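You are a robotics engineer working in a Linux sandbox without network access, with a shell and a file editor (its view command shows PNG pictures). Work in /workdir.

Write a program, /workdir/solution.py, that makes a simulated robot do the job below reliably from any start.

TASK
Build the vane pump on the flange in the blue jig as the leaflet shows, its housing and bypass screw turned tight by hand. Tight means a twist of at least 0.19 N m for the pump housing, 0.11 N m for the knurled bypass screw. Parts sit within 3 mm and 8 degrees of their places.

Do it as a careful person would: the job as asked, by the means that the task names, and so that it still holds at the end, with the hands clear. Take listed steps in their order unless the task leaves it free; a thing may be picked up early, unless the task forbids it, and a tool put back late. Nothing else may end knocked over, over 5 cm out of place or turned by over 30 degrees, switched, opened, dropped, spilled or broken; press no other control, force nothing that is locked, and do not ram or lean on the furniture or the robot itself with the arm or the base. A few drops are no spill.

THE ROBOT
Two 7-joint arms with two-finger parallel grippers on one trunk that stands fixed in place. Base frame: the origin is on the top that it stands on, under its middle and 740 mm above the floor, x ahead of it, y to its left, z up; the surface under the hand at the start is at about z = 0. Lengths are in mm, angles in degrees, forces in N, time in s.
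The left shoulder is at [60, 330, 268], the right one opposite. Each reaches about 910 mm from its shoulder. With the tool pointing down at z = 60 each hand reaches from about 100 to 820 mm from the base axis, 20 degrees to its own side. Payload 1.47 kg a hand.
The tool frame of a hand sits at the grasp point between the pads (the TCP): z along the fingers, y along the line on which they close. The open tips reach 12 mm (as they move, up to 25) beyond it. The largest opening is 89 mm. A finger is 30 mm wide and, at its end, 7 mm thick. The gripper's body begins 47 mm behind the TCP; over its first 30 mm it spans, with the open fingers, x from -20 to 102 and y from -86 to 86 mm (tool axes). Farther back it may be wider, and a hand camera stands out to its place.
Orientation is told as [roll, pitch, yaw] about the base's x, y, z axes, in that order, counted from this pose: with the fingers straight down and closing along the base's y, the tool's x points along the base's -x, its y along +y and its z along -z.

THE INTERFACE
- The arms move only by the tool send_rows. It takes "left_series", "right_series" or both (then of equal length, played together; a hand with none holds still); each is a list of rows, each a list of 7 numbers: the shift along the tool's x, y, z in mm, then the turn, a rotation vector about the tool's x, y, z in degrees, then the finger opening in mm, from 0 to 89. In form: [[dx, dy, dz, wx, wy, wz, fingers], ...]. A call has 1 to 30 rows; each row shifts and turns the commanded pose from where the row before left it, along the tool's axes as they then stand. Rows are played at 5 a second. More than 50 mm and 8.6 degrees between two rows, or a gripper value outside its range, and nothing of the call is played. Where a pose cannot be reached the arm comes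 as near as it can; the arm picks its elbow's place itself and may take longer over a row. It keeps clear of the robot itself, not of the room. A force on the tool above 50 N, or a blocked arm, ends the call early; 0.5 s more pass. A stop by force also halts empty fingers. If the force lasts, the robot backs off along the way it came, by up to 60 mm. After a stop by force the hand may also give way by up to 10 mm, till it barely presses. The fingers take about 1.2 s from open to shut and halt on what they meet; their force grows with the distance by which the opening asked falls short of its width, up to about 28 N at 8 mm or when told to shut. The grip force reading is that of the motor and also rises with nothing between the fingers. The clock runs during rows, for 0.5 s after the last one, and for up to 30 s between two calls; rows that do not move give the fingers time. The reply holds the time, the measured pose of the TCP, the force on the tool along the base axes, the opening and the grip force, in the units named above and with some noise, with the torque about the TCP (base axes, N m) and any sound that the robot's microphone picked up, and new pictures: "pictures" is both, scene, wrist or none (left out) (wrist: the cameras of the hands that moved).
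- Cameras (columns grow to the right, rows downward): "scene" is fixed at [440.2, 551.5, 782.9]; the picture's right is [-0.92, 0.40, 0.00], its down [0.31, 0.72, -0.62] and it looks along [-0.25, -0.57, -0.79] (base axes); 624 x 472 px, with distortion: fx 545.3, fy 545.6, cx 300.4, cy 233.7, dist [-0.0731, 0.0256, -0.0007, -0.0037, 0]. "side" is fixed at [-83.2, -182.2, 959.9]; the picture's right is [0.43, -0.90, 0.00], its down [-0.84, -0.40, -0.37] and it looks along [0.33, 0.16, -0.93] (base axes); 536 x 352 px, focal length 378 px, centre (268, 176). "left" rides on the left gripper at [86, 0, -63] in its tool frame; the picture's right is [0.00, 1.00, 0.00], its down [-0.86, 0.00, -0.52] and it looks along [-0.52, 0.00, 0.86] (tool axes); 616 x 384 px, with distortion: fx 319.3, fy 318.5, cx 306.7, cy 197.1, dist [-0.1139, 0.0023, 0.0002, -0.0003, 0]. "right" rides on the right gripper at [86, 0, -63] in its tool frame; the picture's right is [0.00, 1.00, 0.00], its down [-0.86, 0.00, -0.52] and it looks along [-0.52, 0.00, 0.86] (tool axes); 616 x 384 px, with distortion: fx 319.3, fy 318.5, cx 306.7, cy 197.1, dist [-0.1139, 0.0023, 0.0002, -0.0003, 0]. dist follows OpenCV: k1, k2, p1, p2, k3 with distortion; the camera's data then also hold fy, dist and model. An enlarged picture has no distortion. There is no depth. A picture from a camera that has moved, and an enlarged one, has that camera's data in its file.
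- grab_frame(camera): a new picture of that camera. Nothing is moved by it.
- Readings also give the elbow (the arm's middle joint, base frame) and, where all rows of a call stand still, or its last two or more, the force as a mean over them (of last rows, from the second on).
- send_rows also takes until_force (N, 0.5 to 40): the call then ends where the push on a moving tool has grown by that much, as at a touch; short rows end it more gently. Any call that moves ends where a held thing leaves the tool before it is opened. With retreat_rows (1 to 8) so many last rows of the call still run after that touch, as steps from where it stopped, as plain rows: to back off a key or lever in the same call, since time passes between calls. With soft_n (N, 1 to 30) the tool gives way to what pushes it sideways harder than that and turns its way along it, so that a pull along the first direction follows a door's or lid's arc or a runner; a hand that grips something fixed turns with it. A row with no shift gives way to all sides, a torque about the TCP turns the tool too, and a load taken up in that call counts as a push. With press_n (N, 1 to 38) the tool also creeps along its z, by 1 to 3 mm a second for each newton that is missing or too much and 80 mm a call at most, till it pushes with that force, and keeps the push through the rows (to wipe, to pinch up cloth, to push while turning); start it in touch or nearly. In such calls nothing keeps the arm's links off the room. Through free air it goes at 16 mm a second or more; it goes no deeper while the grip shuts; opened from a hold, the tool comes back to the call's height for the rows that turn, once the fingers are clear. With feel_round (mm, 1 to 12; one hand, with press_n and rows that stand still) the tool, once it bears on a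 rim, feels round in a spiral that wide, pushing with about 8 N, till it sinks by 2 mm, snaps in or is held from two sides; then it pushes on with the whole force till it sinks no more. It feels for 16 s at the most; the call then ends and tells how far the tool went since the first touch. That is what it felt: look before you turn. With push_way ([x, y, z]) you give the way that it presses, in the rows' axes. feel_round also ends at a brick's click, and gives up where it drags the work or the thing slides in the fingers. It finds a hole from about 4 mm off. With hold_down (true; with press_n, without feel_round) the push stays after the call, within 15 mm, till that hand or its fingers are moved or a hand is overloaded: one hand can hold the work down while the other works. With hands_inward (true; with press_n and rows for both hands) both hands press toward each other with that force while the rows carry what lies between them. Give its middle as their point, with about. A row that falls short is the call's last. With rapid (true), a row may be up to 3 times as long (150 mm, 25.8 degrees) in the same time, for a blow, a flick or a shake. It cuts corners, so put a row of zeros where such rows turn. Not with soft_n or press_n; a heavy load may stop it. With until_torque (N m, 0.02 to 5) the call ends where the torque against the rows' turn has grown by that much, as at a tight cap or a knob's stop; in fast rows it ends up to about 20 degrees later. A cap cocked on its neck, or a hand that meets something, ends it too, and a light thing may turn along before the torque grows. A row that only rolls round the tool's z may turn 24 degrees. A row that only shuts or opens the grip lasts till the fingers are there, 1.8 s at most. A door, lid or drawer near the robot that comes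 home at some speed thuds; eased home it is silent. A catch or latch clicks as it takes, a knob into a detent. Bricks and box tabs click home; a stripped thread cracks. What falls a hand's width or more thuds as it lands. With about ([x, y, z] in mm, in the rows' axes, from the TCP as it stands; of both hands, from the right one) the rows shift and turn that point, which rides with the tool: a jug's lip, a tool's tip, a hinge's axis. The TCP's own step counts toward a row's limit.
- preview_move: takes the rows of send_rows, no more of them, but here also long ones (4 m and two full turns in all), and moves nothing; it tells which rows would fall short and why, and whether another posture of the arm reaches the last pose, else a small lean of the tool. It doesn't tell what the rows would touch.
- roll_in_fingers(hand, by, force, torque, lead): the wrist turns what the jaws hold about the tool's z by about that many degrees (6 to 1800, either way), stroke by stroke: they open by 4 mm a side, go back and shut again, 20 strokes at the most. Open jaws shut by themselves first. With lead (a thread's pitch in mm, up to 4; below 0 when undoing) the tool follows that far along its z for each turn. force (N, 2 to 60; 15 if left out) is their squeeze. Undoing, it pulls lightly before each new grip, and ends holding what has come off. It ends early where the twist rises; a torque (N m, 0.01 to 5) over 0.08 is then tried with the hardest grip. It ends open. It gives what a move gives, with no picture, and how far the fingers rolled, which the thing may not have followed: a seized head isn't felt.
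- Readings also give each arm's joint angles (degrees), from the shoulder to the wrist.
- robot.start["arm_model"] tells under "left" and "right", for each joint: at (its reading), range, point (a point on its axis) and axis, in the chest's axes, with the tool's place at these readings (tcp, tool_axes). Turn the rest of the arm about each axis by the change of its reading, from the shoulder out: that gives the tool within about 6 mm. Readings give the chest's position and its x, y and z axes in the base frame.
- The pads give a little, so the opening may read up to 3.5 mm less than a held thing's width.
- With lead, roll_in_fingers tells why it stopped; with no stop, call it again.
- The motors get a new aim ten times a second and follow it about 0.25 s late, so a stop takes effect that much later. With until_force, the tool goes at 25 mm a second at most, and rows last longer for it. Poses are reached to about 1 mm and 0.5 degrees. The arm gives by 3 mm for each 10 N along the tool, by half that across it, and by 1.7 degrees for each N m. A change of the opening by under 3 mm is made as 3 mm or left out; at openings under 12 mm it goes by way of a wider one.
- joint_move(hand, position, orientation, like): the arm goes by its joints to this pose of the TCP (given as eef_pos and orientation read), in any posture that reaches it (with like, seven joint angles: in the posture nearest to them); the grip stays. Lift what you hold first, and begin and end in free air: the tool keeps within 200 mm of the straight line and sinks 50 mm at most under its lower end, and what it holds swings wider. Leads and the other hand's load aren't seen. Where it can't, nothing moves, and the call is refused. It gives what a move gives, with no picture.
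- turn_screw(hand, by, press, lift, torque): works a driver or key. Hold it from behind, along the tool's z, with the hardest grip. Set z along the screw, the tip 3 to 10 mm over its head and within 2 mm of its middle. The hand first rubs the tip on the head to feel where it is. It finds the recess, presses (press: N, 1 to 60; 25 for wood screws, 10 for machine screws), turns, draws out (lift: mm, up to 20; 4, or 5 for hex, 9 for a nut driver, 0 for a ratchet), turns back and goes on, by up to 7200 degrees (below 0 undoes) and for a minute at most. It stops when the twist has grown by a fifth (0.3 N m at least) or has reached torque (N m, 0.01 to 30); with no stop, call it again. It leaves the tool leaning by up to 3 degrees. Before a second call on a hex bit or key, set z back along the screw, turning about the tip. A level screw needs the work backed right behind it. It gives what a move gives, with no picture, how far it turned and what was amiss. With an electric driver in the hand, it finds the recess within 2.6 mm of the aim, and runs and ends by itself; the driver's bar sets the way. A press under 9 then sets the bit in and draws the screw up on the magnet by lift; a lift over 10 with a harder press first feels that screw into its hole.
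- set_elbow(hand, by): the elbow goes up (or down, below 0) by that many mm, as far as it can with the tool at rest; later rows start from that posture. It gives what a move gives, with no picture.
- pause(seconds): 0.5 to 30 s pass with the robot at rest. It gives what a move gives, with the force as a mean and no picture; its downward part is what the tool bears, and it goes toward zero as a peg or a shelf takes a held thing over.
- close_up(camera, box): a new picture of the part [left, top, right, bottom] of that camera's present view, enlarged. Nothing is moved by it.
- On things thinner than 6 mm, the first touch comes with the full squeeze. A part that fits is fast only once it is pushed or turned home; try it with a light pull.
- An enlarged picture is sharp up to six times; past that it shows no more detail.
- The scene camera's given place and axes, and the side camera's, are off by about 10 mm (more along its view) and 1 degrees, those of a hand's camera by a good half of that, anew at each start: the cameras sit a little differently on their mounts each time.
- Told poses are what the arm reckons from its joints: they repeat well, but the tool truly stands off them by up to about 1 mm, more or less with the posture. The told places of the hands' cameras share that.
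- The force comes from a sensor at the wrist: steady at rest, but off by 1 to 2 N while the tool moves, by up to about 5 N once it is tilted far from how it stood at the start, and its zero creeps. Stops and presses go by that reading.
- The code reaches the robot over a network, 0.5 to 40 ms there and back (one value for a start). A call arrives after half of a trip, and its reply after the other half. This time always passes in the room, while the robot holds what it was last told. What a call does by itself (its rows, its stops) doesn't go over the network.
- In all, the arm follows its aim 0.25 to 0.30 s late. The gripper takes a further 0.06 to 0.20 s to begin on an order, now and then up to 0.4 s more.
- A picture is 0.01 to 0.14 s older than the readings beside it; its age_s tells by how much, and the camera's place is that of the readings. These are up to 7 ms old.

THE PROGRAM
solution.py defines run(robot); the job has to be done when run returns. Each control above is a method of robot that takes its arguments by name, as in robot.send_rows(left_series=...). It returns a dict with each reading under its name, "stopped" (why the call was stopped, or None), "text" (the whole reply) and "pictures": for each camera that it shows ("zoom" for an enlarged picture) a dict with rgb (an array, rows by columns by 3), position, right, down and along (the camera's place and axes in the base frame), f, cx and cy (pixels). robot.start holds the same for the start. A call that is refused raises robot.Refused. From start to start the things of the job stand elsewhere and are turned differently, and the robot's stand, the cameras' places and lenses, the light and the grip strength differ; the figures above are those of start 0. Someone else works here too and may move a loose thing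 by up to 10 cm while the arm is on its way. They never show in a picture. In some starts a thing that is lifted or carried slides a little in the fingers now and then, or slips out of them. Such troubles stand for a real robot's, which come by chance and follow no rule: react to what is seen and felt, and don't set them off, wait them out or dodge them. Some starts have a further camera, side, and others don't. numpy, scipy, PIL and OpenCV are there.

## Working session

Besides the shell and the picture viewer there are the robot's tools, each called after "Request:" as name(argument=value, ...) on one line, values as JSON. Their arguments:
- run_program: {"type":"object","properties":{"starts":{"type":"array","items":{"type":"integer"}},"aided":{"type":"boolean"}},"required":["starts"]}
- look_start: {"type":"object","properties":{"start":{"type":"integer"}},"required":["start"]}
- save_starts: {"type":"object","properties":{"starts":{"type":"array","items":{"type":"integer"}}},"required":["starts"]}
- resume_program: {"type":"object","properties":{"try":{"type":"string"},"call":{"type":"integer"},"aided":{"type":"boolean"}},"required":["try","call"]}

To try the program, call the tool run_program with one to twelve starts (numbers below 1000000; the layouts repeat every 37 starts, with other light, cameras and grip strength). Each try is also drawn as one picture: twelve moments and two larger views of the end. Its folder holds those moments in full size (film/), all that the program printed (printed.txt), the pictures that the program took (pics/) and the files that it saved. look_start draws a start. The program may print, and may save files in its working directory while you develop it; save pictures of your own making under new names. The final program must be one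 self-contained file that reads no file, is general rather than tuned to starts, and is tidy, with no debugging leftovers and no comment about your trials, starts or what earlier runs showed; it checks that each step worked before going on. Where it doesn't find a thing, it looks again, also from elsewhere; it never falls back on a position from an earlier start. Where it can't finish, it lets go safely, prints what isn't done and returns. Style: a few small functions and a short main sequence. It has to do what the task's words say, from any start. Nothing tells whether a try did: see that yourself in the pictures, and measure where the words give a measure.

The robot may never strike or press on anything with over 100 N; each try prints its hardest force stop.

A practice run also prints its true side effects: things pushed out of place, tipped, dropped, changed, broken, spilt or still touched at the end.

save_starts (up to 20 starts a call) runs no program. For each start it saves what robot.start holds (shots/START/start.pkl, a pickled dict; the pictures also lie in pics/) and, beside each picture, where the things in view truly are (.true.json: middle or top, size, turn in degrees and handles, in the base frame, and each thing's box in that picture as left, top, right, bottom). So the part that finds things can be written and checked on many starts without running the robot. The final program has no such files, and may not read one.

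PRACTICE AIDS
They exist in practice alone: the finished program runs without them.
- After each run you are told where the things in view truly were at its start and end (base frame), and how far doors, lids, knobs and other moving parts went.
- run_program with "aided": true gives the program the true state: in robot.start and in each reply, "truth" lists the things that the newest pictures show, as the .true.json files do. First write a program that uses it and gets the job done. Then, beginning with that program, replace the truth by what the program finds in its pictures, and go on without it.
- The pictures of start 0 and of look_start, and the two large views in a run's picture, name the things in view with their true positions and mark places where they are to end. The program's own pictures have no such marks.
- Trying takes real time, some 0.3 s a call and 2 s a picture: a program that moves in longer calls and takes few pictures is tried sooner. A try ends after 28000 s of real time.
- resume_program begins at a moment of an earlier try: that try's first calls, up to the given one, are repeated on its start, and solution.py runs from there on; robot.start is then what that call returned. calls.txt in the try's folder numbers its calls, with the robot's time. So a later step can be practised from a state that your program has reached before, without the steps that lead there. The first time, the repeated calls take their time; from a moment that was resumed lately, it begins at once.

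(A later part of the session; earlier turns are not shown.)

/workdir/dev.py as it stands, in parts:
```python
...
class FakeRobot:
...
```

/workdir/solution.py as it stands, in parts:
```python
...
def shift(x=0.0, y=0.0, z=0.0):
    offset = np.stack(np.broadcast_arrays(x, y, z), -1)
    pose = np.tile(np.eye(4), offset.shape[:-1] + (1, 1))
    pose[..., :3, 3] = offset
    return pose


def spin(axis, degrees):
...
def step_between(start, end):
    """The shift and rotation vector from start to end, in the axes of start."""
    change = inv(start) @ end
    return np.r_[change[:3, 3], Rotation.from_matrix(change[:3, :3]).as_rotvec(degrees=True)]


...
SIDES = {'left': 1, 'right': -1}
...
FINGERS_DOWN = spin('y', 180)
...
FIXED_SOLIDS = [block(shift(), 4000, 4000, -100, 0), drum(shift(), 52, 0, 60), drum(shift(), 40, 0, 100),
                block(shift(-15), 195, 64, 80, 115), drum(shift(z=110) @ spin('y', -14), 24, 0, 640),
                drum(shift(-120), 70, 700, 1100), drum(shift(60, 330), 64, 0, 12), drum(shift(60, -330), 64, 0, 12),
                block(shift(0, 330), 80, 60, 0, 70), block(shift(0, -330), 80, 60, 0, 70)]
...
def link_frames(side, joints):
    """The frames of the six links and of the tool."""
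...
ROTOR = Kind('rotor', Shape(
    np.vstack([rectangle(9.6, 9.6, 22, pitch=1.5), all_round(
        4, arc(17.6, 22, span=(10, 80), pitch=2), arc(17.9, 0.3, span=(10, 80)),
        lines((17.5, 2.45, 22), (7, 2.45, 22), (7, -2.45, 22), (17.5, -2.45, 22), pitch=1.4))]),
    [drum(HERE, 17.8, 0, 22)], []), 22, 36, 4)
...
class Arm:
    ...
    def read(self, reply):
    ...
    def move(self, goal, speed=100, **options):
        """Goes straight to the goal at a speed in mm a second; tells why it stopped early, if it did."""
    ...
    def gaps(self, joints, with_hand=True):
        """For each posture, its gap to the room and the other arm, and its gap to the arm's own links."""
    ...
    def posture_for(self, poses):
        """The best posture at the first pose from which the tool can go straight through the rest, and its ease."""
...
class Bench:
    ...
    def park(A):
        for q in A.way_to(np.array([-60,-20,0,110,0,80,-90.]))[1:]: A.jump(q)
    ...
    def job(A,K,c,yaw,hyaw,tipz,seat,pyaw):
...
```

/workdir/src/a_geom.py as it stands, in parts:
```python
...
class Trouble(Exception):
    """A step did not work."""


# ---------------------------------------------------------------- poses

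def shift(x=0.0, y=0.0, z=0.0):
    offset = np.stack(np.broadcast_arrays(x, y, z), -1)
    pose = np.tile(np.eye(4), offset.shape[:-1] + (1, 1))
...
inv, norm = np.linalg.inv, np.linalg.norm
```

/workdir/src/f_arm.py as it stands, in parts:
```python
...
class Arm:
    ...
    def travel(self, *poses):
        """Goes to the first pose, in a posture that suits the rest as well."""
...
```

```bash
cd /workdir && cat src/f_arm.py /tmp/tail.py; cat dev.py mont.py
```

```text
# ---------------------------------------------------------------- moving an arm

STILL = np.zeros(6)
CAMERA_MOUNT = shift(86, 0, -63) @ spin('y', -31) @ spin('z', 90)
EASY_JOINTS = np.array([50, -25, -15, 125, -5, 70, 0])


class Arm:
    def __init__(self, robot, side, bench):
        self.robot, self.side, self.bench = robot, side, bench
        self.other = None
        self.opening = 89
        self.load = np.zeros((0, 4))
        self.camera_error = np.eye(4)
        self.read(robot.start)
        self.aim = self.pose
        self.lens = View(robot.start['pictures'][side])
        self.mount = inv(self.pose) @ self.lens.told

    def read(self, reply):
        turn = Rotation.from_euler('xyz', reply[f'{self.side}_orientation'], degrees=True).as_matrix()
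        self.pose = make_pose(reply[f'{self.side}_eef_pos'], turn) @ FINGERS_DOWN
        self.joints = np.array(reply[f'{self.side}_joint angles'], float)
        self.force = np.array(reply[f'{self.side}_wrist_force'], float)
        self.moment = np.array(reply[f'{self.side}_moment'], float)
        self.width = reply[f'{self.side}_grip_width']
        return reply['stopped']

    def picture(self):
        return View(self.robot.grab_frame(camera=self.side)['pictures'][self.side], self.camera_error)

    def close_up(self, point, radius):
        """An enlarged picture of what lies within the radius of the point."""
        self.lens.pose = self.pose @ self.mount @ self.camera_error
        half = np.clip(radius * self.lens.pixels_per_mm(point), 20, self.lens.size[1] / 2 - 1)
        middle = np.clip(self.lens.project(point), half, self.lens.size - 1 - half)
        box = [int(value) for value in np.r_[middle - half, middle + half]]
        return View(self.robot.close_up(camera=self.side, box=box)['pictures']['zoom'], self.camera_error)

    def send(self, steps, **options):
        rows = [[*map(float, step), float(self.opening)] for step in steps]
        for first in range(0, len(rows), 30):
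            stopped = self.read(self.robot.send_rows(**{f'{self.side}_series': rows[first:first + 30]}, **options))
            if stopped:
                return stopped
        return None

    def move(self, goal, speed=100, **options):
        """Goes straight to the goal at a speed in mm a second; tells why it stopped early, if it did."""
        start, step = self.aim, step_between(self.aim, goal)
        count = int(max(norm(step[:3]) * 5 / speed, norm(step[3:]) / 8)) + 1
        way = [from_step(step * k / count) for k in range(count + 1)]
        stopped = self.send([step_between(*pair) for pair in zip(way, way[1:])] + [STILL], **options)
        share = step_between(start, self.pose)[:3] @ step[:3] / max(step[:3] @ step[:3], 1e-6)
        self.aim = start @ from_step(step * share) if stopped else goal
        if abs(step_between(self.aim, self.pose)).max() > 4:
            self.aim = self.pose
        return stopped

    def set_opening(self, opening):
        self.opening = opening
        self.send([STILL] * 3)

    def gaps(self, joints, with_hand=True):
        """For each posture, its gap to the room and the other arm, and its gap to the arm's own links."""
        frames = link_frames(self.side, joints)
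        links = link_balls(self.side, frames)
        hand = place_balls(frames[6], np.vstack([hand_balls(self.width), self.load]))
        other = np.vstack(link_balls(self.other.side, link_frames(self.other.side, self.other.joints))
                          + [place_balls(self.other.pose, np.array([(0, 0, -10, 65), (20, 0, -85, 100)]))])
        own = np.minimum(gap_between_balls(np.concatenate(links[4:] + [hand], -2), np.concatenate(links[:2], -2)),
                         gap_between_balls(hand, links[4]) + 10)
        room = gap_to_solids(np.concatenate(links[1:] + [hand] * with_hand, -2), self.bench.solids())
        return np.minimum(room, gap_between_balls(np.concatenate(links[1:] + [hand], -2), other)), own

    def ease(self, joints):
        """1 for postures with room to move in every way, 0 or less for those with none."""
        frames = link_frames(self.side, joints)
        room, own = self.gaps(joints, with_hand=False)
        margin = np.minimum(joints - JOINT_LOW, JOINT_HIGH - joints) / [15, 15, 15, 12, 15, 15, 25]
        agility = np.linalg.svd(jacobian(self.side, frames), compute_uv=False)[:, -1]
        return np.min([(room - 8) / 30, (own - 13) / 30, margin.min(-1) - 0.2, (agility - 0.08) / 0.2,
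                       (frames[2][:, 2, 3] - 250) / 150], 0).clip(max=1)

    def posture_for(self, poses):
        """The best posture at the first pose from which the tool can go straight through the rest, and its ease."""
        joints = np.vstack([self.joints, SEEDS])
        ease = np.ones(len(joints))
        for pose in poses[::-1]:
            joints, solved = solve_joints(self.side, pose, joints)
            if not solved.any():
                return None, 0
            joints = joints[solved]
            ease = np.minimum(ease[solved], self.ease(joints))
        best = np.argmax(ease - norm(joints - self.joints, axis=1) / 1500 - norm((joints - EASY_JOINTS)[:, :6], axis=1) / 700)
        return (joints[best], ease[best]) if ease[best] > 0 else (None, 0)

    def way_is_free(self, start, end):
        share = np.linspace(0, 1, int(abs(end - start).max() / 3) + 3)
        room, own = self.gaps(start + share[:, None] * (end - start))
        from_ends = np.minimum(share, 1 - share) * abs(end - start).max()
        nearer = np.where(share < 0.5, 0, -1)
        return ((room > np.minimum(room[nearer] - 3 + from_ends, 25)) & (own > np.minimum(own[nearer] - 3, 25))).all()

    def way_to(self, goal):
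        """Postures that lead to the goal by free, straight joint moves."""
        if self.way_is_free(self.joints, goal):
            return [self.joints, goal]
        random = np.random.default_rng(0)
        middles = (self.joints + goal) / 2 + random.normal(size=(400, 7)) * np.linspace(8, 70, 400)[:, None]
        middles = np.clip(middles, JOINT_LOW + 10, JOINT_HIGH - 10)
        room, own = self.gaps(middles)
        for middle in middles[(room > 40) & (own > 20)]:
            if self.way_is_free(self.joints, middle) and self.way_is_free(middle, goal):
                return [self.joints, middle, goal]
        raise Trouble(f'the {self.side} arm has no free way')

    def jump(self, goal):
        """A straight joint move, halved until the tool keeps near the straight line."""
        tools = link_frames(self.side, np.linspace(self.joints, goal, 9))[6]
        path = tools[:, :3, 3]
        if norm(path - np.linspace(path[0], path[-1], 9), axis=1).max() > 120 or path[:, 2].min() < path[::8, 2].min() - 30:
            self.jump((self.joints + goal) / 2)
            return self.jump(goal)
        angles = Rotation.from_matrix((tools[-1] @ FINGERS_DOWN)[:3, :3]).as_euler('xyz', degrees=True)
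        try:
            stopped = self.read(self.robot.joint_move(hand=self.side, position=path[-1].tolist(),
                                                      orientation=angles.tolist(), like=goal.tolist()))
        except self.robot.Refused as refusal:
            raise Trouble(f'the {self.side} arm cannot go there: {refusal}') from None
        self.aim = self.pose if stopped else tools[-1]
        if stopped:
            raise Trouble(f'the {self.side} arm was stopped: {stopped}')

    def travel(self, *poses):
        """Goes to the first pose, in a posture that suits the rest as well."""
        goal, _ = self.posture_for(poses)
        if goal is None:
            raise Trouble(f'the {self.side} arm cannot reach {poses[-1][:3, 3].round()}')
        for joints in self.way_to(goal)[1:]:
            self.jump(joints)


def viewing_pose(point, distance, yaw, slant):
    """The tool pose whose camera looks at the point, along the yaw and slanted from straight down."""
    camera = shift(*point) @ spin('z', yaw) @ spin('y', 180 - slant) @ spin('z', 90) @ shift(z=-distance)
    return camera @ inv(CAMERA_MOUNT)

class Bench:
    def solids(s): return FIXED_SOLIDS+[block(shift(400)@spin('y',30)@shift(150),300,1000,-100,310),block(shift(250),600,1200,0,85),block(shift(1200),1000,3000,0,2000)]
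import time,pickle
def run(robot):
    np.set_printoptions(precision=2,suppress=True,linewidth=170)
    b=Bench();L=Arm(robot,'left',b);R=Arm(robot,'right',b);L.other=R;R.other=L
    L.camera_error=from_step(np.array([-1.17,0.21,4.24,-0.39,0.38,0.48]));R.camera_error=from_step(np.array([-4.75,-2.74,0.61,-0.24,0.13,-0.07]))
    J=shift(250,29.5)@spin('z',-90)
    S=[];done=[]
    def keep(tag,v): S.append((tag,{k:a for k,a in v.__dict__.items() if k!='tones'}));pickle.dump(dict(S=S),open('save.pkl','wb'))
    def park(A):
        for q in A.way_to(np.array([-60,-20,0,110,0,80,-90.]))[1:]: A.jump(q)
    def look(A,K,T,rad,tag,cover=(),lee=(3,3)):
        v=A.close_up((T@shift(z=K.height*.6))[:3,3],rad);T2,sh=refine(K.shape,T,[v],lee,cover=cover);keep((tag,K.name,T2,cover),v);print(tag,K.name,step_between(T,T2),round(sh,2));return T2
    def fingers(A):
        return [block(A.pose@shift(0,s*(A.width/2+7)),32,15,-50,tip_reach(A.width)+.5) for s in(1,-1)]
    def job(A,K,c,yaw,hyaw,tipz,seat,pyaw):
        print('=====',K.name)
        T=shift(*c)@spin('z',yaw);A.set_opening(K.width+16)
        G=lambda T:shift(*T[:3,3])@shift(z=tipz+tip_reach(K.width))@spin('z',hyaw)@FINGERS_DOWN
        A.travel(shift(z=120)@G(T),G(T));A.move(shift(z=55)@G(T))
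        T=look(A,K,T,K.width/2+12,'pick',lee=(3,3,.3,.5,.5,3),cover=[block(T,40,40,0,10)] if K is VANE else ())
        print(A.move(G(T),until_force=6));A.set_opening(max(K.width-10,0));print('grip',A.width,A.force,step_between(A.aim,A.pose))
        H=inv(A.pose)@T;H[1,3]=0
        A.move(shift(z=130)@A.aim);print('lifted',A.width,A.force)
        seats=[seat@spin('z',360*k/K.turns) for k in range(K.turns)]
        seat=min(seats,key=lambda s:abs(wrap(heading(-(J@s@inv(H))[:3,0])-pyaw)))
        up=86-seat[2,3]
        A.travel(shift(z=up+45)@J@seat@inv(H),J@seat@inv(H));A.move(shift(z=up+8)@J@seat@inv(H))
        P=look(A,K,A.pose@H,K.width/2+8,'held',fingers(A),(1,2));
        if K is not VANE: H=inv(A.pose)@P
        J2=look(A,JIG,J,70,'jig',fingers(A)+place_solids(P,K.shape.solids)+done,(2,.3))
        goal=shift(*J2[:3,3])@spin('z',heading(J2[:3,0]))@seat@inv(H)
        A.move(shift(z=up)@goal)
        for z in np.r_[np.arange(up-4,0,-3),-3]:
            st=A.move(shift(z=z)@goal,speed=10,until_force=6);print(round(z,1),step_between(goal,A.pose),A.force,A.moment,st and st[:60])
            if st: break
        keep(('down',K.name,A.pose@H,()),A.close_up((J@shift(z=60))[:3,3],45))
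        if K is HOUSING: return
        A.set_opening(K.width+8);A.move(shift(z=70)@A.aim)
        look(A,K,J2@seat,32,'after');A.move(shift(z=30)@A.aim)
        done.extend(place_solids(J@seat,K.shape.solids))
    park(R)
    job(L,PLATE,(250,318,8),176,-4,2,shift(z=44),-90)
    park(L)
    job(R,ROTOR,(23,200,0),97,97-45+20,9,shift(z=53)@spin('z',45),0)
    job(R,RING,(342,46,0),49,0,6,shift(z=53),0)
    for k,c in enumerate([(190,-184,8),(195,-224,8),(199,-264,8),(204,-303,8)]):
        job(R,VANE,c,7,7,15,shift(z=53)@spin('z',45+90*k)@shift(13.3),0)
    job(R,PLATE,(127,21,0),-1,180,2,shift(z=75),90)
import glob,pickle,sys,time
for f in sorted(glob.glob('/workdir/src/*.py')): exec(compile(open(f).read(),f,'exec'))
from mont import mont
from scipy.optimize import least_squares
np.set_printoptions(precision=2,suppress=True,linewidth=170)
def mkview(d):
    v=View.__new__(View);v.__dict__.update(d);v.tones=np.log(v.rgb.astype(np.float32)+30);return v
def load(run):
    D=pickle.load(open(f'/workdir/runs/{run}/save.pkl','rb'));D['S']=[(t,mkview(d)) for t,d in D['S']];return D
def bgr(v): return v.rgb[...,::-1].copy()
def ortho(v,pose,half,res,z=0):
    a=np.arange(-half,half+1e-6,res);X,Y=np.meshgrid(a,-a)
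    return v.colours(place_points(pose,np.c_[X.ravel(),Y.ravel(),0*X.ravel()+z]).reshape(*X.shape,3))[...,::-1].copy()
def draw(v,shape,pose,im=None,cover=(),col=(0,0,255),k=1):
    if im is None: im=cv2.resize(bgr(v),None,fx=k,fy=k,interpolation=cv2.INTER_CUBIC)
    e=place_edges(pose,visible_edges(shape,pose,v,cover))
    for p in (v.project(e[:,:3])+.5)*k-.5: cv2.circle(im,tuple((p*16).round().astype(int)),10,col,-1,cv2.LINE_AA,4)
    return im
def bundle(model,par,obs,reaches,prior=(.5,.1),fix=(),sig=1.5):
    """obs: list of [view,pose]; each view gets its own small pose step."""
    names=[k for k in par if k not in fix];x0=np.array([par[k] for k in names],float);x=x0.copy();steps=np.zeros((len(obs),6))
    mk=lambda x:model(**{**par,**dict(zip(names,x))})
    w0=1/np.repeat(prior,3)
    for reach in reaches:
        sh=mk(x);dP=[(mk(x+1e-6*np.eye(len(x))[i]).edges[:,:3]-sh.edges[:,:3])/1e-6 for i in range(len(x))]
        n=len(x)+6*len(obs);H=np.zeros((n,n));g=np.zeros(n);R=[]
        for j,(v,pose) in enumerate(obs):
            T=pose@from_step(steps[j]);e=visible_edges(sh._replace(barrels=[]),T,v)
            idx=[np.argmin(abs(sh.edges-a).sum(1)) for a in e]
            s=v.pixels_per_mm(T[:3,3]);pix,nr,f=find_edges(v,place_edges(T,e),max(reach*s,1.5))
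            F=lambda T,P:(((v.project(place_points(T,P))-pix)*nr).sum(1)/s)[f]
            P=e[:,:3];r=F(T,P);J=np.zeros((len(r),n))
            for i in range(len(x)): J[:,i]=(F(T,P+1e-3*dP[i][idx])-r)/1e-3
            for i in range(6): J[:,len(x)+6*j+i]=(F(pose@from_step(steps[j]+1e-3*np.eye(6)[i]),P)-r)/1e-3
            w=1/(1+(r/(reach*.25))**2)/.3**2;H+=J.T@(J*w[:,None]);g+=J.T@(w*r);R+=list(r)
        pw=np.r_[np.ones(len(x))/sig**2,np.tile(w0**2,len(obs))];H+=np.diag(pw);g+=pw*np.r_[x-x0,steps.ravel()]
        d=-np.linalg.solve(H,g);x+=d[:len(x)];steps+=d[len(x):].reshape(-1,6)
    print('med res',np.median(np.abs(R)).round(3),{k:round(float(a),2) for k,a in zip(names,x)})
    return mk(x),[p@from_step(s) for (v,p),s in zip(obs,steps)],steps
def consensus(obs,edge_at,A,B,solids=None):
    """mean edge strength over views for edge_at(a,b), linear in a,b"""
    e0=edge_at(A.mean(),B.mean());da=(edge_at(A.mean()+1e-6,B.mean())-e0)/1e-6;db=(edge_at(A.mean(),B.mean()+1e-6)-e0)/1e-6
    E=e0+(A-A.mean())[None,:,None,None]*da+(B-B.mean())[:,None,None,None]*db;out=0
    for v,T in obs:
        gx=ndimage.gaussian_filter(v.tones,(.7,.7,0),order=(0,1,0));gy=ndimage.gaussian_filter(v.tones,(.7,.7,0),order=(1,0,0))
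        pix,nr=edge_pixels(v,place_edges(T,E.reshape(-1,6)));m=pix.reshape(len(B),-1,2).astype(np.float32);nr=nr.reshape(len(B),-1,2)
        g=norm(cv2.remap(gx,m,None,1)*nr[...,:1]+cv2.remap(gy,m,None,1)*nr[...,1:],axis=2)
        out=out+np.sqrt(g).reshape(E.shape[:3]).mean(2)
    return out/len(obs)
def cmap(M,A,B,k=3,name='',top=8):
    pk=(M==ndimage.maximum_filter(M,5));i=np.argwhere(pk);i=i[np.argsort(-M[pk])][:top]
    print(name,[(round(float(A[b]),2),round(float(B[a]),2),round(float(M[a,b]),2)) for a,b in i])
    im=cv2.applyColorMap(cv2.resize((255*(M-M.min())/np.ptp(M)).astype(np.uint8)[::-1],None,fx=k,fy=k),cv2.COLORMAP_INFERNO);return im
class FakeRobot:
    class Refused(Exception): pass
    def __init__(s,k): s.start=pickle.load(open(f'/workdir/shots/{k}/start.pkl','rb'))
import sys,cv2,numpy as np
def mont(files,out,cols=3,w=None,labels=True):
    ims=[cv2.imread(f) if isinstance(f,str) else f for f in files]
    if w: ims=[cv2.resize(i,(w,int(i.shape[0]*w/i.shape[1])),interpolation=cv2.INTER_AREA if w<i.shape[1] else cv2.INTER_CUBIC) for i in ims]
    H=max(i.shape[0] for i in ims);W=max(i.shape[1] for i in ims)
    rows=(len(ims)+cols-1)//cols
    M=np.zeros((rows*H,cols*W,3),np.uint8)
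    for k,i in enumerate(ims):
        r,c=divmod(k,cols);M[r*H:r*H+i.shape[0],c*W:c*W+i.shape[1]]=i
        if labels and isinstance(files[k],str): cv2.putText(M,files[k][-32:],(c*W+2,r*H+12),0,0.4,(0,255,255),1)
    cv2.imwrite(out,M)
if __name__=='__main__':
    mont(sys.argv[4:],sys.argv[1],int(sys.argv[2]),int(sys.argv[3]) or None)
```

View /workdir/start0/pics/000_scene.png

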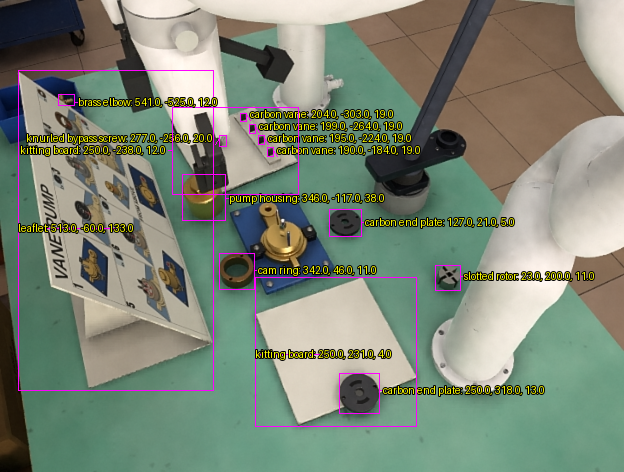

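```bash
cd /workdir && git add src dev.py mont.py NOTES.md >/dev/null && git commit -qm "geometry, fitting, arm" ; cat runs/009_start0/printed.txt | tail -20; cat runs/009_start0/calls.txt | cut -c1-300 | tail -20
```

```text
Traceback (most recent call last):
  File "solution.py", line 585, in run
    job(L,PLATE,(250,318,8),176,-4,2,shift(z=44),-90)
    ~~~^^^^^^^^^^^^^^^^^^^^^^^^^^^^^^^^^^^^^^^^^^^^^^
  File "solution.py", line 570, in job
    A.travel(shift(z=up+45)@J@seat@inv(H),J@seat@inv(H));A.move(shift(z=up+8)@J@seat@inv(H))
    ~~~~~~~~^^^^^^^^^^^^^^^^^^^^^^^^^^^^^^^^^^^^^^^^^^^^
  File "solution.py", line 534, in travel
    self.jump(joints)
    ~~~~~~~~~^^^^^^^^
  File "solution.py", line 516, in jump
    self.jump((self.joints + goal) / 2)
    ~~~~~~~~~^^^^^^^^^^^^^^^^^^^^^^^^^^
  File "solution.py", line 523, in jump
    raise Trouble(f'the {self.side} arm cannot go there: {refusal}') from None
<run_path>.Trouble: the left arm cannot go there: it found no way there; nothing moved
1 3.1 s joint_move
2 4.7 s send_rows
3 7.4 s joint_move
4 9.1 s joint_move
5 10.7 s joint_move
6 12.2 s send_rows
7 12.3 s close_up
8 15.3 s send_rows
9 17.1 s send_rows
10 19.2 s send_rowsbash: git: command not found
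```

```bash
cd /workdir && cp /tmp/tail.py tail_mech.py && cat > /tmp/dbg.py <<'EOF'

_jump=Arm.jump
def jump(s,goal):
    a=link_frames(s.side,s.joints)[6];b=link_frames(s.side,goal)[6]
    print('  jump',s.side,s.joints.round(),'->',goal.round(),a[:3,3].round(),b[:3,3].round(),step_between(a,b)[3:].round(),[g.round() for g in s.gaps(np.linspace(s.joints,goal,5))])
    return _jump(s,goal)
Arm.jump=jump
EOF
cat src/*.py /tmp/dbg.py tail_mech.py > solution.py
```

```text
(no output)
```

Request:
run_program(starts=[0], aided=true)

```text
start 0: the program crashed; ended at 19 s after 11 calls; force stops 0; side effects: wp plate0 is still touched; picture: runs/010_start0/film.png
truly, at the start (base frame, mm): carbon end plate middle [250.0, 318.0, 13.0], turned 176.0 degrees; slotted rotor middle [23.0, 200.0, 11.0], turned 97.0 degrees; cam ring middle [342.0, 46.0, 11.0], turned 49.0 degrees; carbon vane middle [190.0, -184.0, 19.0], turned 7.0 degrees; carbon vane middle [195.0, -224.0, 19.0], turned 7.0 degrees; carbon vane middle [199.0, -264.0, 19.0], turned 7.0 degrees; carbon vane middle [204.0, -303.0, 19.0], turned 7.0 degrees; carbon end plate middle [127.0, 21.0, 5.0], turned -1.0 degrees; pump housing middle [346.0, -117.0, 38.0], turned -59.0 degrees; knurled bypass screw middle [277.0, -256.0, 20.0], turned -39.0 degrees; leaflet middle [513.0, -60.0, 133.0], turned -91.0 degrees; kitting board middle [250.0, -238.0, 12.0], turned -83.0 degrees; brass elbow middle [541.0, -476.0, 12.0], turned -83.0 degrees; kitting board middle [250.0, 231.0, 4.0], turned -92.0 degrees; brass elbow middle [590.0, -476.0, 12.0], turned 167.0 degrees; brass elbow middle [541.0, -525.0, 12.0], turned 178.0 degrees
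truly, at the end (base frame, mm): carbon end plate middle [250.0, 317.0, 143.0], turned 176.0 degrees; slotted rotor middle [23.0, 200.0, 11.0], turned 97.0 degrees; cam ring middle [342.0, 46.0, 11.0], turned 49.0 degrees; carbon vane middle [190.0, -184.0, 19.0], turned 7.0 degrees; carbon vane middle [195.0, -224.0, 19.0], turned 7.0 degrees; carbon vane middle [199.0, -264.0, 19.0], turned 7.0 degrees; carbon vane middle [204.0, -303.0, 19.0], turned 7.0 degrees; carbon end plate middle [127.0, 21.0, 5.0], turned -1.0 degrees; pump housing middle [346.0, -117.0, 38.0], turned -59.0 degrees; knurled bypass screw middle [277.0, -256.0, 20.0], turned -39.0 degrees; kitting board middle [250.0, 231.0, 4.0], turned -92.0 degrees
. -32. 133.  71.  13. -46.] [374. 115. 367.] [520.  79. 443.] [  67.   77. -139.] [array([131., 131., 131., 131., 131.]), array([69., 69., 69., 69., 69.])]
  jump left [ 63. -28. -31. 133.  72.  14. -46.] -> [ 77. -39. -50. 153. 146. -60.  49.] [520.  79. 443.] [250. 318. 152.] [-70. -76. 141.] [array([131.,  64.,  27.,  65.,  49.]), array([69., 69., 69., 69., 24.])]
  jump left [ 63. -28. -31. 133.  72.  14. -46.] -> [ 70. -34. -41. 143. 109. -23.   1.] [520.  79. 443.] [497. 239. 278.] [ 25.  28. -90.] [array([131., 101.,  64.,  35.,  27.]), array([69., 69., 69., 69., 69.])]
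  jump left [ 69. -34. -40. 143. 110. -22.   0.] -> [ 77. -39. -50. 153. 146. -60.  49.] [497. 239. 278.] [250. 318. 152.] [ 18.  53. -71.] [array([26., 37., 65., 55., 49.]), array([69., 69., 69., 69., 24.])]
pick end plate [ 0.19  1.47 -0.24  0.01 -0.23  0.25] 0.86
None
grip 57.3 [-0.2  0.1  0.8] [-0.01 -0.25 -0.03 -0.2  -0.2   0.1 ]
lifted 57.3 [-0.2  0.  -0.6]
  jump left [ 73. -37. -47. 152. 149. -60.  45.] -> [ 34. -18.  24. 147.  10.  50. 140.] [250. 317. 162.] [250.  30. 155.] [ 1. -0. 86.] [array([ 55.,  57.,  66., 131.,  48.]), array([24., 69., 69., 69., 69.])]
  jump left [ 73. -37. -47. 152. 149. -60.  45.] -> [ 53. -28. -11. 149.  79.  -5.  93.] [250. 317. 162.] [462.  91. 316.] [ 17. -57.  37.] [array([55., 71., 57., 49., 66.]), array([24., 69., 69., 69., 69.])]
Traceback (most recent call last):
  File "solution.py", line 592, in run
    job(L,PLATE,(250,318,8),176,-4,2,shift(z=44),-90)
    ~~~^^^^^^^^^^^^^^^^^^^^^^^^^^^^^^^^^^^^^^^^^^^^^^
  File "solution.py", line 577, in job
    A.travel(shift(z=up+45)@J@seat@inv(H),J@seat@inv(H));A.move(shift(z=up+8)@J@seat@inv(H))
    ~~~~~~~~^^^^^^^^^^^^^^^^^^^^^^^^^^^^^^^^^^^^^^^^^^^^
  File "solution.py", line 534, in travel
    self.jump(joints)
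    ~~~~~~~~~^^^^^^^^
  File "solution.py", line 547, in jump
    return _jump(s,goal)
  File "solution.py", line 516, in jump
    self.jump((self.joints + goal) / 2)
    ~~~~~~~~~^^^^^^^^^^^^^^^^^^^^^^^^^^
  File "solution.py", line 547, in jump
    return _jump(s,goal)
  File "solution.py", line 523, in jump
    raise Trouble(f'the {self.side} arm cannot go there: {refusal}') from None
<run_path>.Trouble: the left arm cannot go there: it found no way there; nothing moved
```

```bash
cd /workdir && cat > /tmp/t2.py <<'EOF'

class Bench:
    def solids(s): return FIXED_SOLIDS
def run(robot):
    np.set_printoptions(precision=1,suppress=True,linewidth=170)
    b=Bench();robot.start['pictures']={s:robot.grab_frame(camera=s)['pictures'][s] for s in SIDES}
    L=Arm(robot,'left',b);R=Arm(robot,'right',b);L.other=R;R.other=L
    q0=L.joints.copy();q1=np.array([34.,-18,24,147,10,50,140])
    def go(q,like=True):
        T=link_frames('left',q)[6];ang=Rotation.from_matrix((T@FINGERS_DOWN)[:3,:3]).as_euler('xyz',degrees=True)
        try:
            r=robot.joint_move(hand='left',position=T[:3,3].tolist(),orientation=ang.tolist(),**({'like':q.tolist()} if like else {}));L.read(r);print('ok',q,L.joints,r['time'],r['text'][:100].replace('\n',' '));return True
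        except robot.Refused as e: print('no',q,ang,e);return False
    for s in (.5,1,.6,.4,.3,.2,.1,.05):
        print(s)
        if go(q0+s*(q1-q0)): go(q0)
EOF
cat src/*.py /tmp/t2.py > solution.py
```

```text
(no output)
```

Request:
resume_program(try="010_start0", call=10, aided=true)

```text
start 0: the program ran to its end; ended at 33 s after 15 calls; force stops 0; side effects: wp plate0 is still touched; picture: runs/011_start0/film.png
truly, at the start (base frame, mm): carbon end plate middle [250.0, 318.0, 13.0], turned 176.0 degrees; slotted rotor middle [23.0, 200.0, 11.0], turned 97.0 degrees; cam ring middle [342.0, 46.0, 11.0], turned 49.0 degrees; carbon vane middle [190.0, -184.0, 19.0], turned 7.0 degrees; carbon vane middle [195.0, -224.0, 19.0], turned 7.0 degrees; carbon vane middle [199.0, -264.0, 19.0], turned 7.0 degrees; carbon vane middle [204.0, -303.0, 19.0], turned 7.0 degrees; carbon end plate middle [127.0, 21.0, 5.0], turned -1.0 degrees; pump housing middle [346.0, -117.0, 38.0], turned -59.0 degrees; knurled bypass screw middle [277.0, -256.0, 20.0], turned -39.0 degrees; leaflet middle [513.0, -60.0, 133.0], turned -91.0 degrees; kitting board middle [250.0, -238.0, 12.0], turned -83.0 degrees; brass elbow middle [541.0, -476.0, 12.0], turned -83.0 degrees; kitting board middle [250.0, 231.0, 4.0], turned -92.0 degrees; brass elbow middle [590.0, -476.0, 12.0], turned 167.0 degrees; brass elbow middle [541.0, -525.0, 12.0], turned 178.0 degrees
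truly, at the end (base frame, mm): carbon end plate middle [250.0, 317.0, 143.0], turned 176.0 degrees; slotted rotor middle [23.0, 200.0, 11.0], turned 97.0 degrees; cam ring middle [342.0, 46.0, 11.0], turned 49.0 degrees; carbon vane middle [190.0, -184.0, 19.0], turned 7.0 degrees; carbon vane middle [195.0, -224.0, 19.0], turned 7.0 degrees; carbon vane middle [199.0, -264.0, 19.0], turned 7.0 degrees; carbon vane middle [204.0, -303.0, 19.0], turned 7.0 degrees; carbon end plate middle [127.0, 21.0, 5.0], turned -1.0 degrees; pump housing middle [346.0, -117.0, 38.0], turned -59.0 degrees; knurled bypass screw middle [277.0, -256.0, 20.0], turned -39.0 degrees; kitting board middle [250.0, 231.0, 4.0], turned -92.0 degrees
0.5
no [ 53.5 -27.5 -11.3 149.2  79.6  -4.9  92.7] [  7.5 -58.1 -49.8] it found no way there; nothing moved
1
no [ 34. -18.  24. 147.  10.  50. 140.] [ -0.4  -0.2 -90.5] it found no way there; nothing moved
0.6
no [ 49.6 -25.6  -4.2 148.8  65.7   6.1 102.1] [  8.5 -54.2 -64.4] it found no way there; nothing moved
0.4
ok [ 57.4 -29.4 -18.4 149.7  93.5 -15.8  83.2] [ 55.2 -28.9 -16.7 149.1  96.1 -14.6  80.9] 21.2 time: 21.2 left_eef_pos: [472.7, 161.8, 294.9] left_orientation: [4.1, -56.2, -33.2] left_wrist_forc
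ok [ 73.  -37.  -46.6 151.5 149.2 -59.7  45.3] [ 71.6 -36.  -45.7 151.4 150.1 -59.1  43.9] 23.1 time: 23.1 left_eef_pos: [249.2, 316.4, 161.7] left_orientation: [0.3, -0.3, -4.4] left_wrist_force:
0.3
ok [ 61.3 -31.3 -25.4 150.2 107.4 -26.8  73.7] [ 59.1 -30.5 -24.1 149.4 109.9 -25.5  71.2] 24.6 time: 24.6 left_eef_pos: [455.2, 230.9, 256.2] left_orientation: [2.4, -48.4, -19.8] left_wrist_forc
ok [ 73.  -37.  -46.6 151.5 149.2 -59.7  45.3] [ 72.  -36.  -46.2 151.3 150.  -59.2  44.2] 26.2 time: 26.2 left_eef_pos: [249.7, 316.6, 161.7] left_orientation: [0.3, -0.1, -4.0] left_wrist_force:
0.2
ok [ 65.2 -33.2 -32.5 150.6 121.4 -37.8  64.2] [ 65.9 -33.3 -33.  150.6 121.  -38.   64.4] 27.5 time: 27.5 left_eef_pos: [406.9, 281.9, 210.9] left_orientation: [2.3, -35.7, -10.6] left_wrist_forc
ok [ 73.  -37.  -46.6 151.5 149.2 -59.7  45.3] [ 72.4 -36.6 -46.4 151.3 149.7 -59.4  44.6] 28.8 time: 28.8 left_eef_pos: [249.4, 316.4, 162.0] left_orientation: [0.1, -0.2, -4.1] left_wrist_force:
0.1
ok [ 69.1 -35.1 -39.5 151.1 135.3 -48.7  54.8] [ 65.7 -33.5 -37.5 150.7 137.6 -47.2  51.9] 29.8 time: 29.8 left_eef_pos: [334.1, 311.0, 174.9] left_orientation: [2.3, -19.3, -5.6] left_wrist_force
ok [ 73.  -37.  -46.6 151.5 149.2 -59.7  45.3] [ 70.1 -35.2 -45.  151.3 150.9 -58.6  42.8] 30.8 time: 30.8 left_eef_pos: [249.6, 316.6, 161.7] left_orientation: [0.3, -0.4, -4.1] left_wrist_force:
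0.05
ok [ 71.  -36.  -43.1 151.3 142.2 -54.2  50. ] [ 68.6 -34.7 -41.8 151.1 143.8 -53.   48.1] 31.7 time: 31.7 left_eef_pos: [292.6, 316.3, 164.4] left_orientation: [1.5, -10.1, -4.1] left_wrist_force
ok [ 73.  -37.  -46.6 151.5 149.2 -59.7  45.3] [ 70.9 -35.7 -45.6 151.2 150.5 -58.9  43.4] 32.6 time: 32.6 left_eef_pos: [249.6, 317.0, 162.0] left_orientation: [0.2, -0.2, -4.0] left_wrist_force:
```

```bash
cd /workdir && python - <<'EOF'
s=open('src/f_arm.py').read()
a=s.index("    def jump(self, goal):");b=s.index("    def travel(self")
s=s[:a]+'''    def jump(self, goal):
        """A straight joint move, halved until the tool keeps near the straight line and the robot takes it."""
        tools = link_frames(self.side, np.linspace(self.joints, goal, 9))[6]
        path = tools[:, :3, 3]
        swing = norm(path - np.linspace(path[0], path[-1], 9), axis=1).max()
        if swing < 120 and path[:, 2].min() > path[::8, 2].min() - 30:
            angles = Rotation.from_matrix((tools[-1] @ FINGERS_DOWN)[:3, :3]).as_euler('xyz', degrees=True)
            try:
                stopped = self.read(self.robot.joint_move(hand=self.side, position=path[-1].tolist(),
                                                          orientation=angles.tolist(), like=goal.tolist()))
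                self.aim = self.pose if stopped else tools[-1]
                return check(not stopped, f'the {self.side} arm was stopped: {stopped}')
            except self.robot.Refused as refusal:
                check(abs(goal - self.joints).max() > 15, f'the {self.side} arm cannot go on: {refusal}')
        self.jump((self.joints + goal) / 2)
        return self.jump(goal)

'''+s[b:]
open('src/f_arm.py','w').write(s)
s=open('src/a_geom.py').read()
s=s.replace('''    """A step did not work."""
''','''    """A step did not work."""


def check(condition, complaint):
    if not condition:
        raise Trouble(complaint)
''')
open('src/a_geom.py','w').write(s)
EOF
sed -i 's/job(L,PLATE,(250,318,8),176,-4,2,shift(z=44),-90)/job(L,PLATE,(250,318,8),176,176,2,shift(z=44),-90)/' tail_mech.py
cat src/*.py tail_mech.py > solution.py
```

```text
(no output)
```

Request:
run_program(starts=[0], aided=true)

```text
start 0: the program crashed; ended at 27 s after 17 calls; force stops 0; side effects: wp plate0 is still touched; picture: runs/012_start0/film.png
truly, at the start (base frame, mm): carbon end plate middle [250.0, 318.0, 13.0], turned 176.0 degrees; slotted rotor middle [23.0, 200.0, 11.0], turned 97.0 degrees; cam ring middle [342.0, 46.0, 11.0], turned 49.0 degrees; carbon vane middle [190.0, -184.0, 19.0], turned 7.0 degrees; carbon vane middle [195.0, -224.0, 19.0], turned 7.0 degrees; carbon vane middle [199.0, -264.0, 19.0], turned 7.0 degrees; carbon vane middle [204.0, -303.0, 19.0], turned 7.0 degrees; carbon end plate middle [127.0, 21.0, 5.0], turned -1.0 degrees; pump housing middle [346.0, -117.0, 38.0], turned -59.0 degrees; knurled bypass screw middle [277.0, -256.0, 20.0], turned -39.0 degrees; leaflet middle [513.0, -60.0, 133.0], turned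 -91.0 degrees; kitting board middle [250.0, -238.0, 12.0], turned -83.0 degrees; brass elbow middle [541.0, -476.0, 12.0], turned -83.0 degrees; kitting board middle [250.0, 231.0, 4.0], turned -92.0 degrees; brass elbow middle [590.0, -476.0, 12.0], turned 167.0 degrees; brass elbow middle [541.0, -525.0, 12.0], turned 178.0 degrees
truly, at the end (base frame, mm): carbon end plate middle [250.0, 29.0, 99.0], turned -90.0 degrees; slotted rotor middle [23.0, 200.0, 11.0], turned 97.0 degrees; cam ring middle [342.0, 46.0, 11.0], turned 49.0 degrees; carbon vane middle [190.0, -184.0, 19.0], turned 7.0 degrees; carbon vane middle [199.0, -264.0, 19.0], turned 7.0 degrees; carbon vane middle [204.0, -303.0, 19.0], turned 7.0 degrees; carbon end plate middle [127.0, 21.0, 5.0], turned -1.0 degrees; pump housing middle [346.0, -117.0, 38.0], turned -59.0 degrees; knurled bypass screw middle [277.0, -256.0, 20.0], turned -39.0 degrees; kitting board middle [250.0, 231.0, 4.0], turned -92.0 degrees; leaflet middle [513.0, -60.0, 133.0], turned -91.0 degrees; kitting board middle [250.0, -238.0, 12.0], turned -83.0 degrees
===== end plate
pick end plate [-1.09  1.06 -0.17 -0.01  0.19  0.09] 0.88
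None
grip 57.3 [-0.3 -0.2  0.1] [ 0.28 -0.15 -0.15 -0.1  -0.1  -0.  ]
lifted 57.3 [-0.2  0.  -0.5]
Traceback (most recent call last):
  File "solution.py", line 590, in run
    job(L,PLATE,(250,318,8),176,176,2,shift(z=44),-90)
    ~~~^^^^^^^^^^^^^^^^^^^^^^^^^^^^^^^^^^^^^^^^^^^^^^^
  File "solution.py", line 576, in job
    P=look(A,K,A.pose@H,K.width/2+8,'held',fingers(A),(1,2));
  File "solution.py", line 560, in look
    v=A.close_up((T@shift(z=K.height*.6))[:3,3],rad);T2,sh=refine(K.shape,T,[v],lee,cover=cover);keep((tag,K.name,T2,cover),v);print(tag,K.name,step_between(T,T2),round(sh,2));return T2
                                                                                                 ~~~~^^^^^^^^^^^^^^^^^^^^^^^^^
  File "solution.py", line 556, in keep
    def keep(tag,v): S.append((tag,{k:a for k,a in v.__dict__.items() if k!='tones'}));pickle.dump(dict(S=S),open('save.pkl','wb'))
                                                                                       ~~~~~~~~~~~^^^^^^^^^^^^^^^^^^^^^^^^^^^^^^^^^
_pickle.PicklingError: Can't pickle <class '<run_path>.Solid'>: import of module '<run_path>' failed
```

```bash
cd /workdir && sed -i 's/keep((tag,K.name,T2,cover),v)/keep((tag,K.name,T2,[tuple(c) for c in cover]),v)/' tail_mech.py
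cat src/*.py tail_mech.py > solution.py
```

```text
(no output)
```

Request:
run_program(starts=[0], aided=true)

```text
start 0: the program crashed; ended at 44 s after 30 calls; force stops 0; side effects: none; picture: runs/013_start0/film.png
truly, at the start (base frame, mm): carbon end plate middle [250.0, 318.0, 13.0], turned 176.0 degrees; slotted rotor middle [23.0, 200.0, 11.0], turned 97.0 degrees; cam ring middle [342.0, 46.0, 11.0], turned 49.0 degrees; carbon vane middle [190.0, -184.0, 19.0], turned 7.0 degrees; carbon vane middle [195.0, -224.0, 19.0], turned 7.0 degrees; carbon vane middle [199.0, -264.0, 19.0], turned 7.0 degrees; carbon vane middle [204.0, -303.0, 19.0], turned 7.0 degrees; carbon end plate middle [127.0, 21.0, 5.0], turned -1.0 degrees; pump housing middle [346.0, -117.0, 38.0], turned -59.0 degrees; knurled bypass screw middle [277.0, -256.0, 20.0], turned -39.0 degrees; leaflet middle [513.0, -60.0, 133.0], turned -91.0 degrees; kitting board middle [250.0, -238.0, 12.0], turned -83.0 degrees; brass elbow middle [541.0, -476.0, 12.0], turned -83.0 degrees; kitting board middle [250.0, 231.0, 4.0], turned -92.0 degrees; brass elbow middle [590.0, -476.0, 12.0], turned 167.0 degrees; brass elbow middle [541.0, -525.0, 12.0], turned 178.0 degrees
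truly, at the end (base frame, mm): carbon end plate middle [250.0, 30.0, 49.0], turned -91.0 degrees; slotted rotor middle [23.0, 200.0, 11.0], turned 97.0 degrees; cam ring middle [342.0, 46.0, 11.0], turned 49.0 degrees; carbon vane middle [190.0, -184.0, 19.0], turned 7.0 degrees; carbon vane middle [195.0, -224.0, 19.0], turned 7.0 degrees; carbon vane middle [199.0, -264.0, 19.0], turned 7.0 degrees; carbon vane middle [204.0, -303.0, 19.0], turned 7.0 degrees; carbon end plate middle [127.0, 21.0, 5.0], turned -1.0 degrees; pump housing middle [346.0, -117.0, 38.0], turned -59.0 degrees; knurled bypass screw middle [277.0, -256.0, 20.0], turned -39.0 degrees
===== end plate
pick end plate [-1.09  1.06 -0.17 -0.01  0.19  0.09] 0.88
None
grip 57.3 [-0.5 -0.1  0.4] [ 0.58 -0.17 -0.15 -0.1  -0.1  -0.1 ]
lifted 57.3 [-0.2  0.1 -0.6]
held end plate [ 1.25  0.55 -1.67  0.44  0.56  0.11] 0.86
jig jig [ 0.91  0.3  -0.89 -0.14  0.14 -0.16] 0.81
38.0 [ -0.71  -0.13 -37.86   0.17  -0.05  -0.15] [-0.1  0.  -0.5] [ 0.   -0.01  0.  ] None
35.0 [ -0.38  -0.12 -35.77   0.17   0.05  -0.15] [0.1 1.1 0.3] [ 0.1  -0.01  0.01] None
32.0 [ -0.38  -0.12 -35.87   0.17  -0.05  -0.15] [-0.2  0.   0. ] [ 0.07 -0.02  0.01] stopped in row 3 (left hand): the force on the tool changed 
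after end plate [ 0.46 -0.37  0.49  0.17  0.41 -0.43] 0.95
===== rotor
Traceback (most recent call last):
  File "solution.py", line 592, in run
    job(R,ROTOR,(23,200,0),97,97-45+20,9,shift(z=53)@spin('z',45),0)
    ~~~^^^^^^^^^^^^^^^^^^^^^^^^^^^^^^^^^^^^^^^^^^^^^^^^^^^^^^^^^^^^^
  File "solution.py", line 567, in job
    A.travel(shift(z=120)@G(T),G(T));A.move(shift(z=55)@G(T))
    ~~~~~~~~^^^^^^^^^^^^^^^^^^^^^^^^
  File "solution.py", line 537, in travel
    raise Trouble(f'the {self.side} arm cannot reach {poses[-1][:3, 3].round()}')
<run_path>.Trouble: the right arm cannot reach [ 23. 200.  34.]
```

```bash
cd /workdir && python - <<'EOF'
s=open('tail_mech.py').read()
s=s.replace("st=A.move(shift(z=z)@goal,speed=10,until_force=6);print(round(z,1),step_between(goal,A.pose),A.force,A.moment,st and st[:60])\n            if st: break",
"st=A.move(shift(z=z)@goal,speed=10,until_force=20);print(round(z,1),step_between(goal,A.pose),A.force,A.moment,st)\n            if st: break")
s=s.replace("""    park(L)
    job(R,ROTOR,(23,200,0),97,97-45+20,9,shift(z=53)@spin('z',45),0)
""","""    job(L,ROTOR,(23,200,0),97,97-45,9,shift(z=53)@spin('z',45),-90)
    park(L)
""")
s=s.replace("np.r_[np.arange(up-4,0,-3),-3]","np.r_[np.arange(up-4,up-11,-3),np.arange(up-15,0,-5),-3]")
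open('tail_mech.py','w').write(s)
EOF
cat src/*.py tail_mech.py > solution.py
cat > t1.py <<'EOF'
from dev import *
exec(open('tail_mech.py').read())
robot=FakeRobot(0);b=Bench();L=Arm(robot,'left',b);R=Arm(robot,'right',b);L.other=R;R.other=L
for A in (L,R):
  A.other.joints=np.array([-60,-20,0,110,0,80,-90.]);A.other.pose=link_frames(A.other.side,A.other.joints)[6]
  for c in ((23,200,34),(127,21,24),(342,46,28)):
    out=[]
    for y in range(7,360,45):
        G=shift(*c)@spin('z',y)@FINGERS_DOWN
        out.append((y,round(float(A.posture_for([shift(z=120)@G,G])[1]),1)))
    print(A.side,c,out)
EOF
python t1.py
```

```text
left (23, 200, 34) [(7, 0.0), (52, 0.0), (97, 0.3), (142, 0.0), (187, 0.0), (232, 0.0), (277, 0.0), (322, 0.0)]
left (127, 21, 24) [(7, 0.8), (52, 0.8), (97, 0.8), (142, 0.8), (187, 0.8), (232, 0.8), (277, 0.7), (322, 0.8)]
left (342, 46, 28) [(7, 1.0), (52, 1.0), (97, 1.0), (142, 1.0), (187, 1.0), (232, 1.0), (277, 1.0), (322, 1.0)]
right (23, 200, 34) [(7, 0.0), (52, 0.0), (97, 0.0), (142, 0.0), (187, 0.0), (232, 0.0), (277, 0.0), (322, 0.0)]
right (127, 21, 24) [(7, 0.9), (52, 1.0), (97, 1.0), (142, 0.9), (187, 0.9), (232, 0.9), (277, 0.9), (322, 0.9)]
right (342, 46, 28) [(7, 1.0), (52, 1.0), (97, 1.0), (142, 1.0), (187, 1.0), (232, 1.0), (277, 1.0), (322, 1.0)]
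```

```bash
cd /workdir && sed -i 's/97,97-45,9/97,97,9/' tail_mech.py && cat src/*.py tail_mech.py > solution.py
```

```text
(no output)
```

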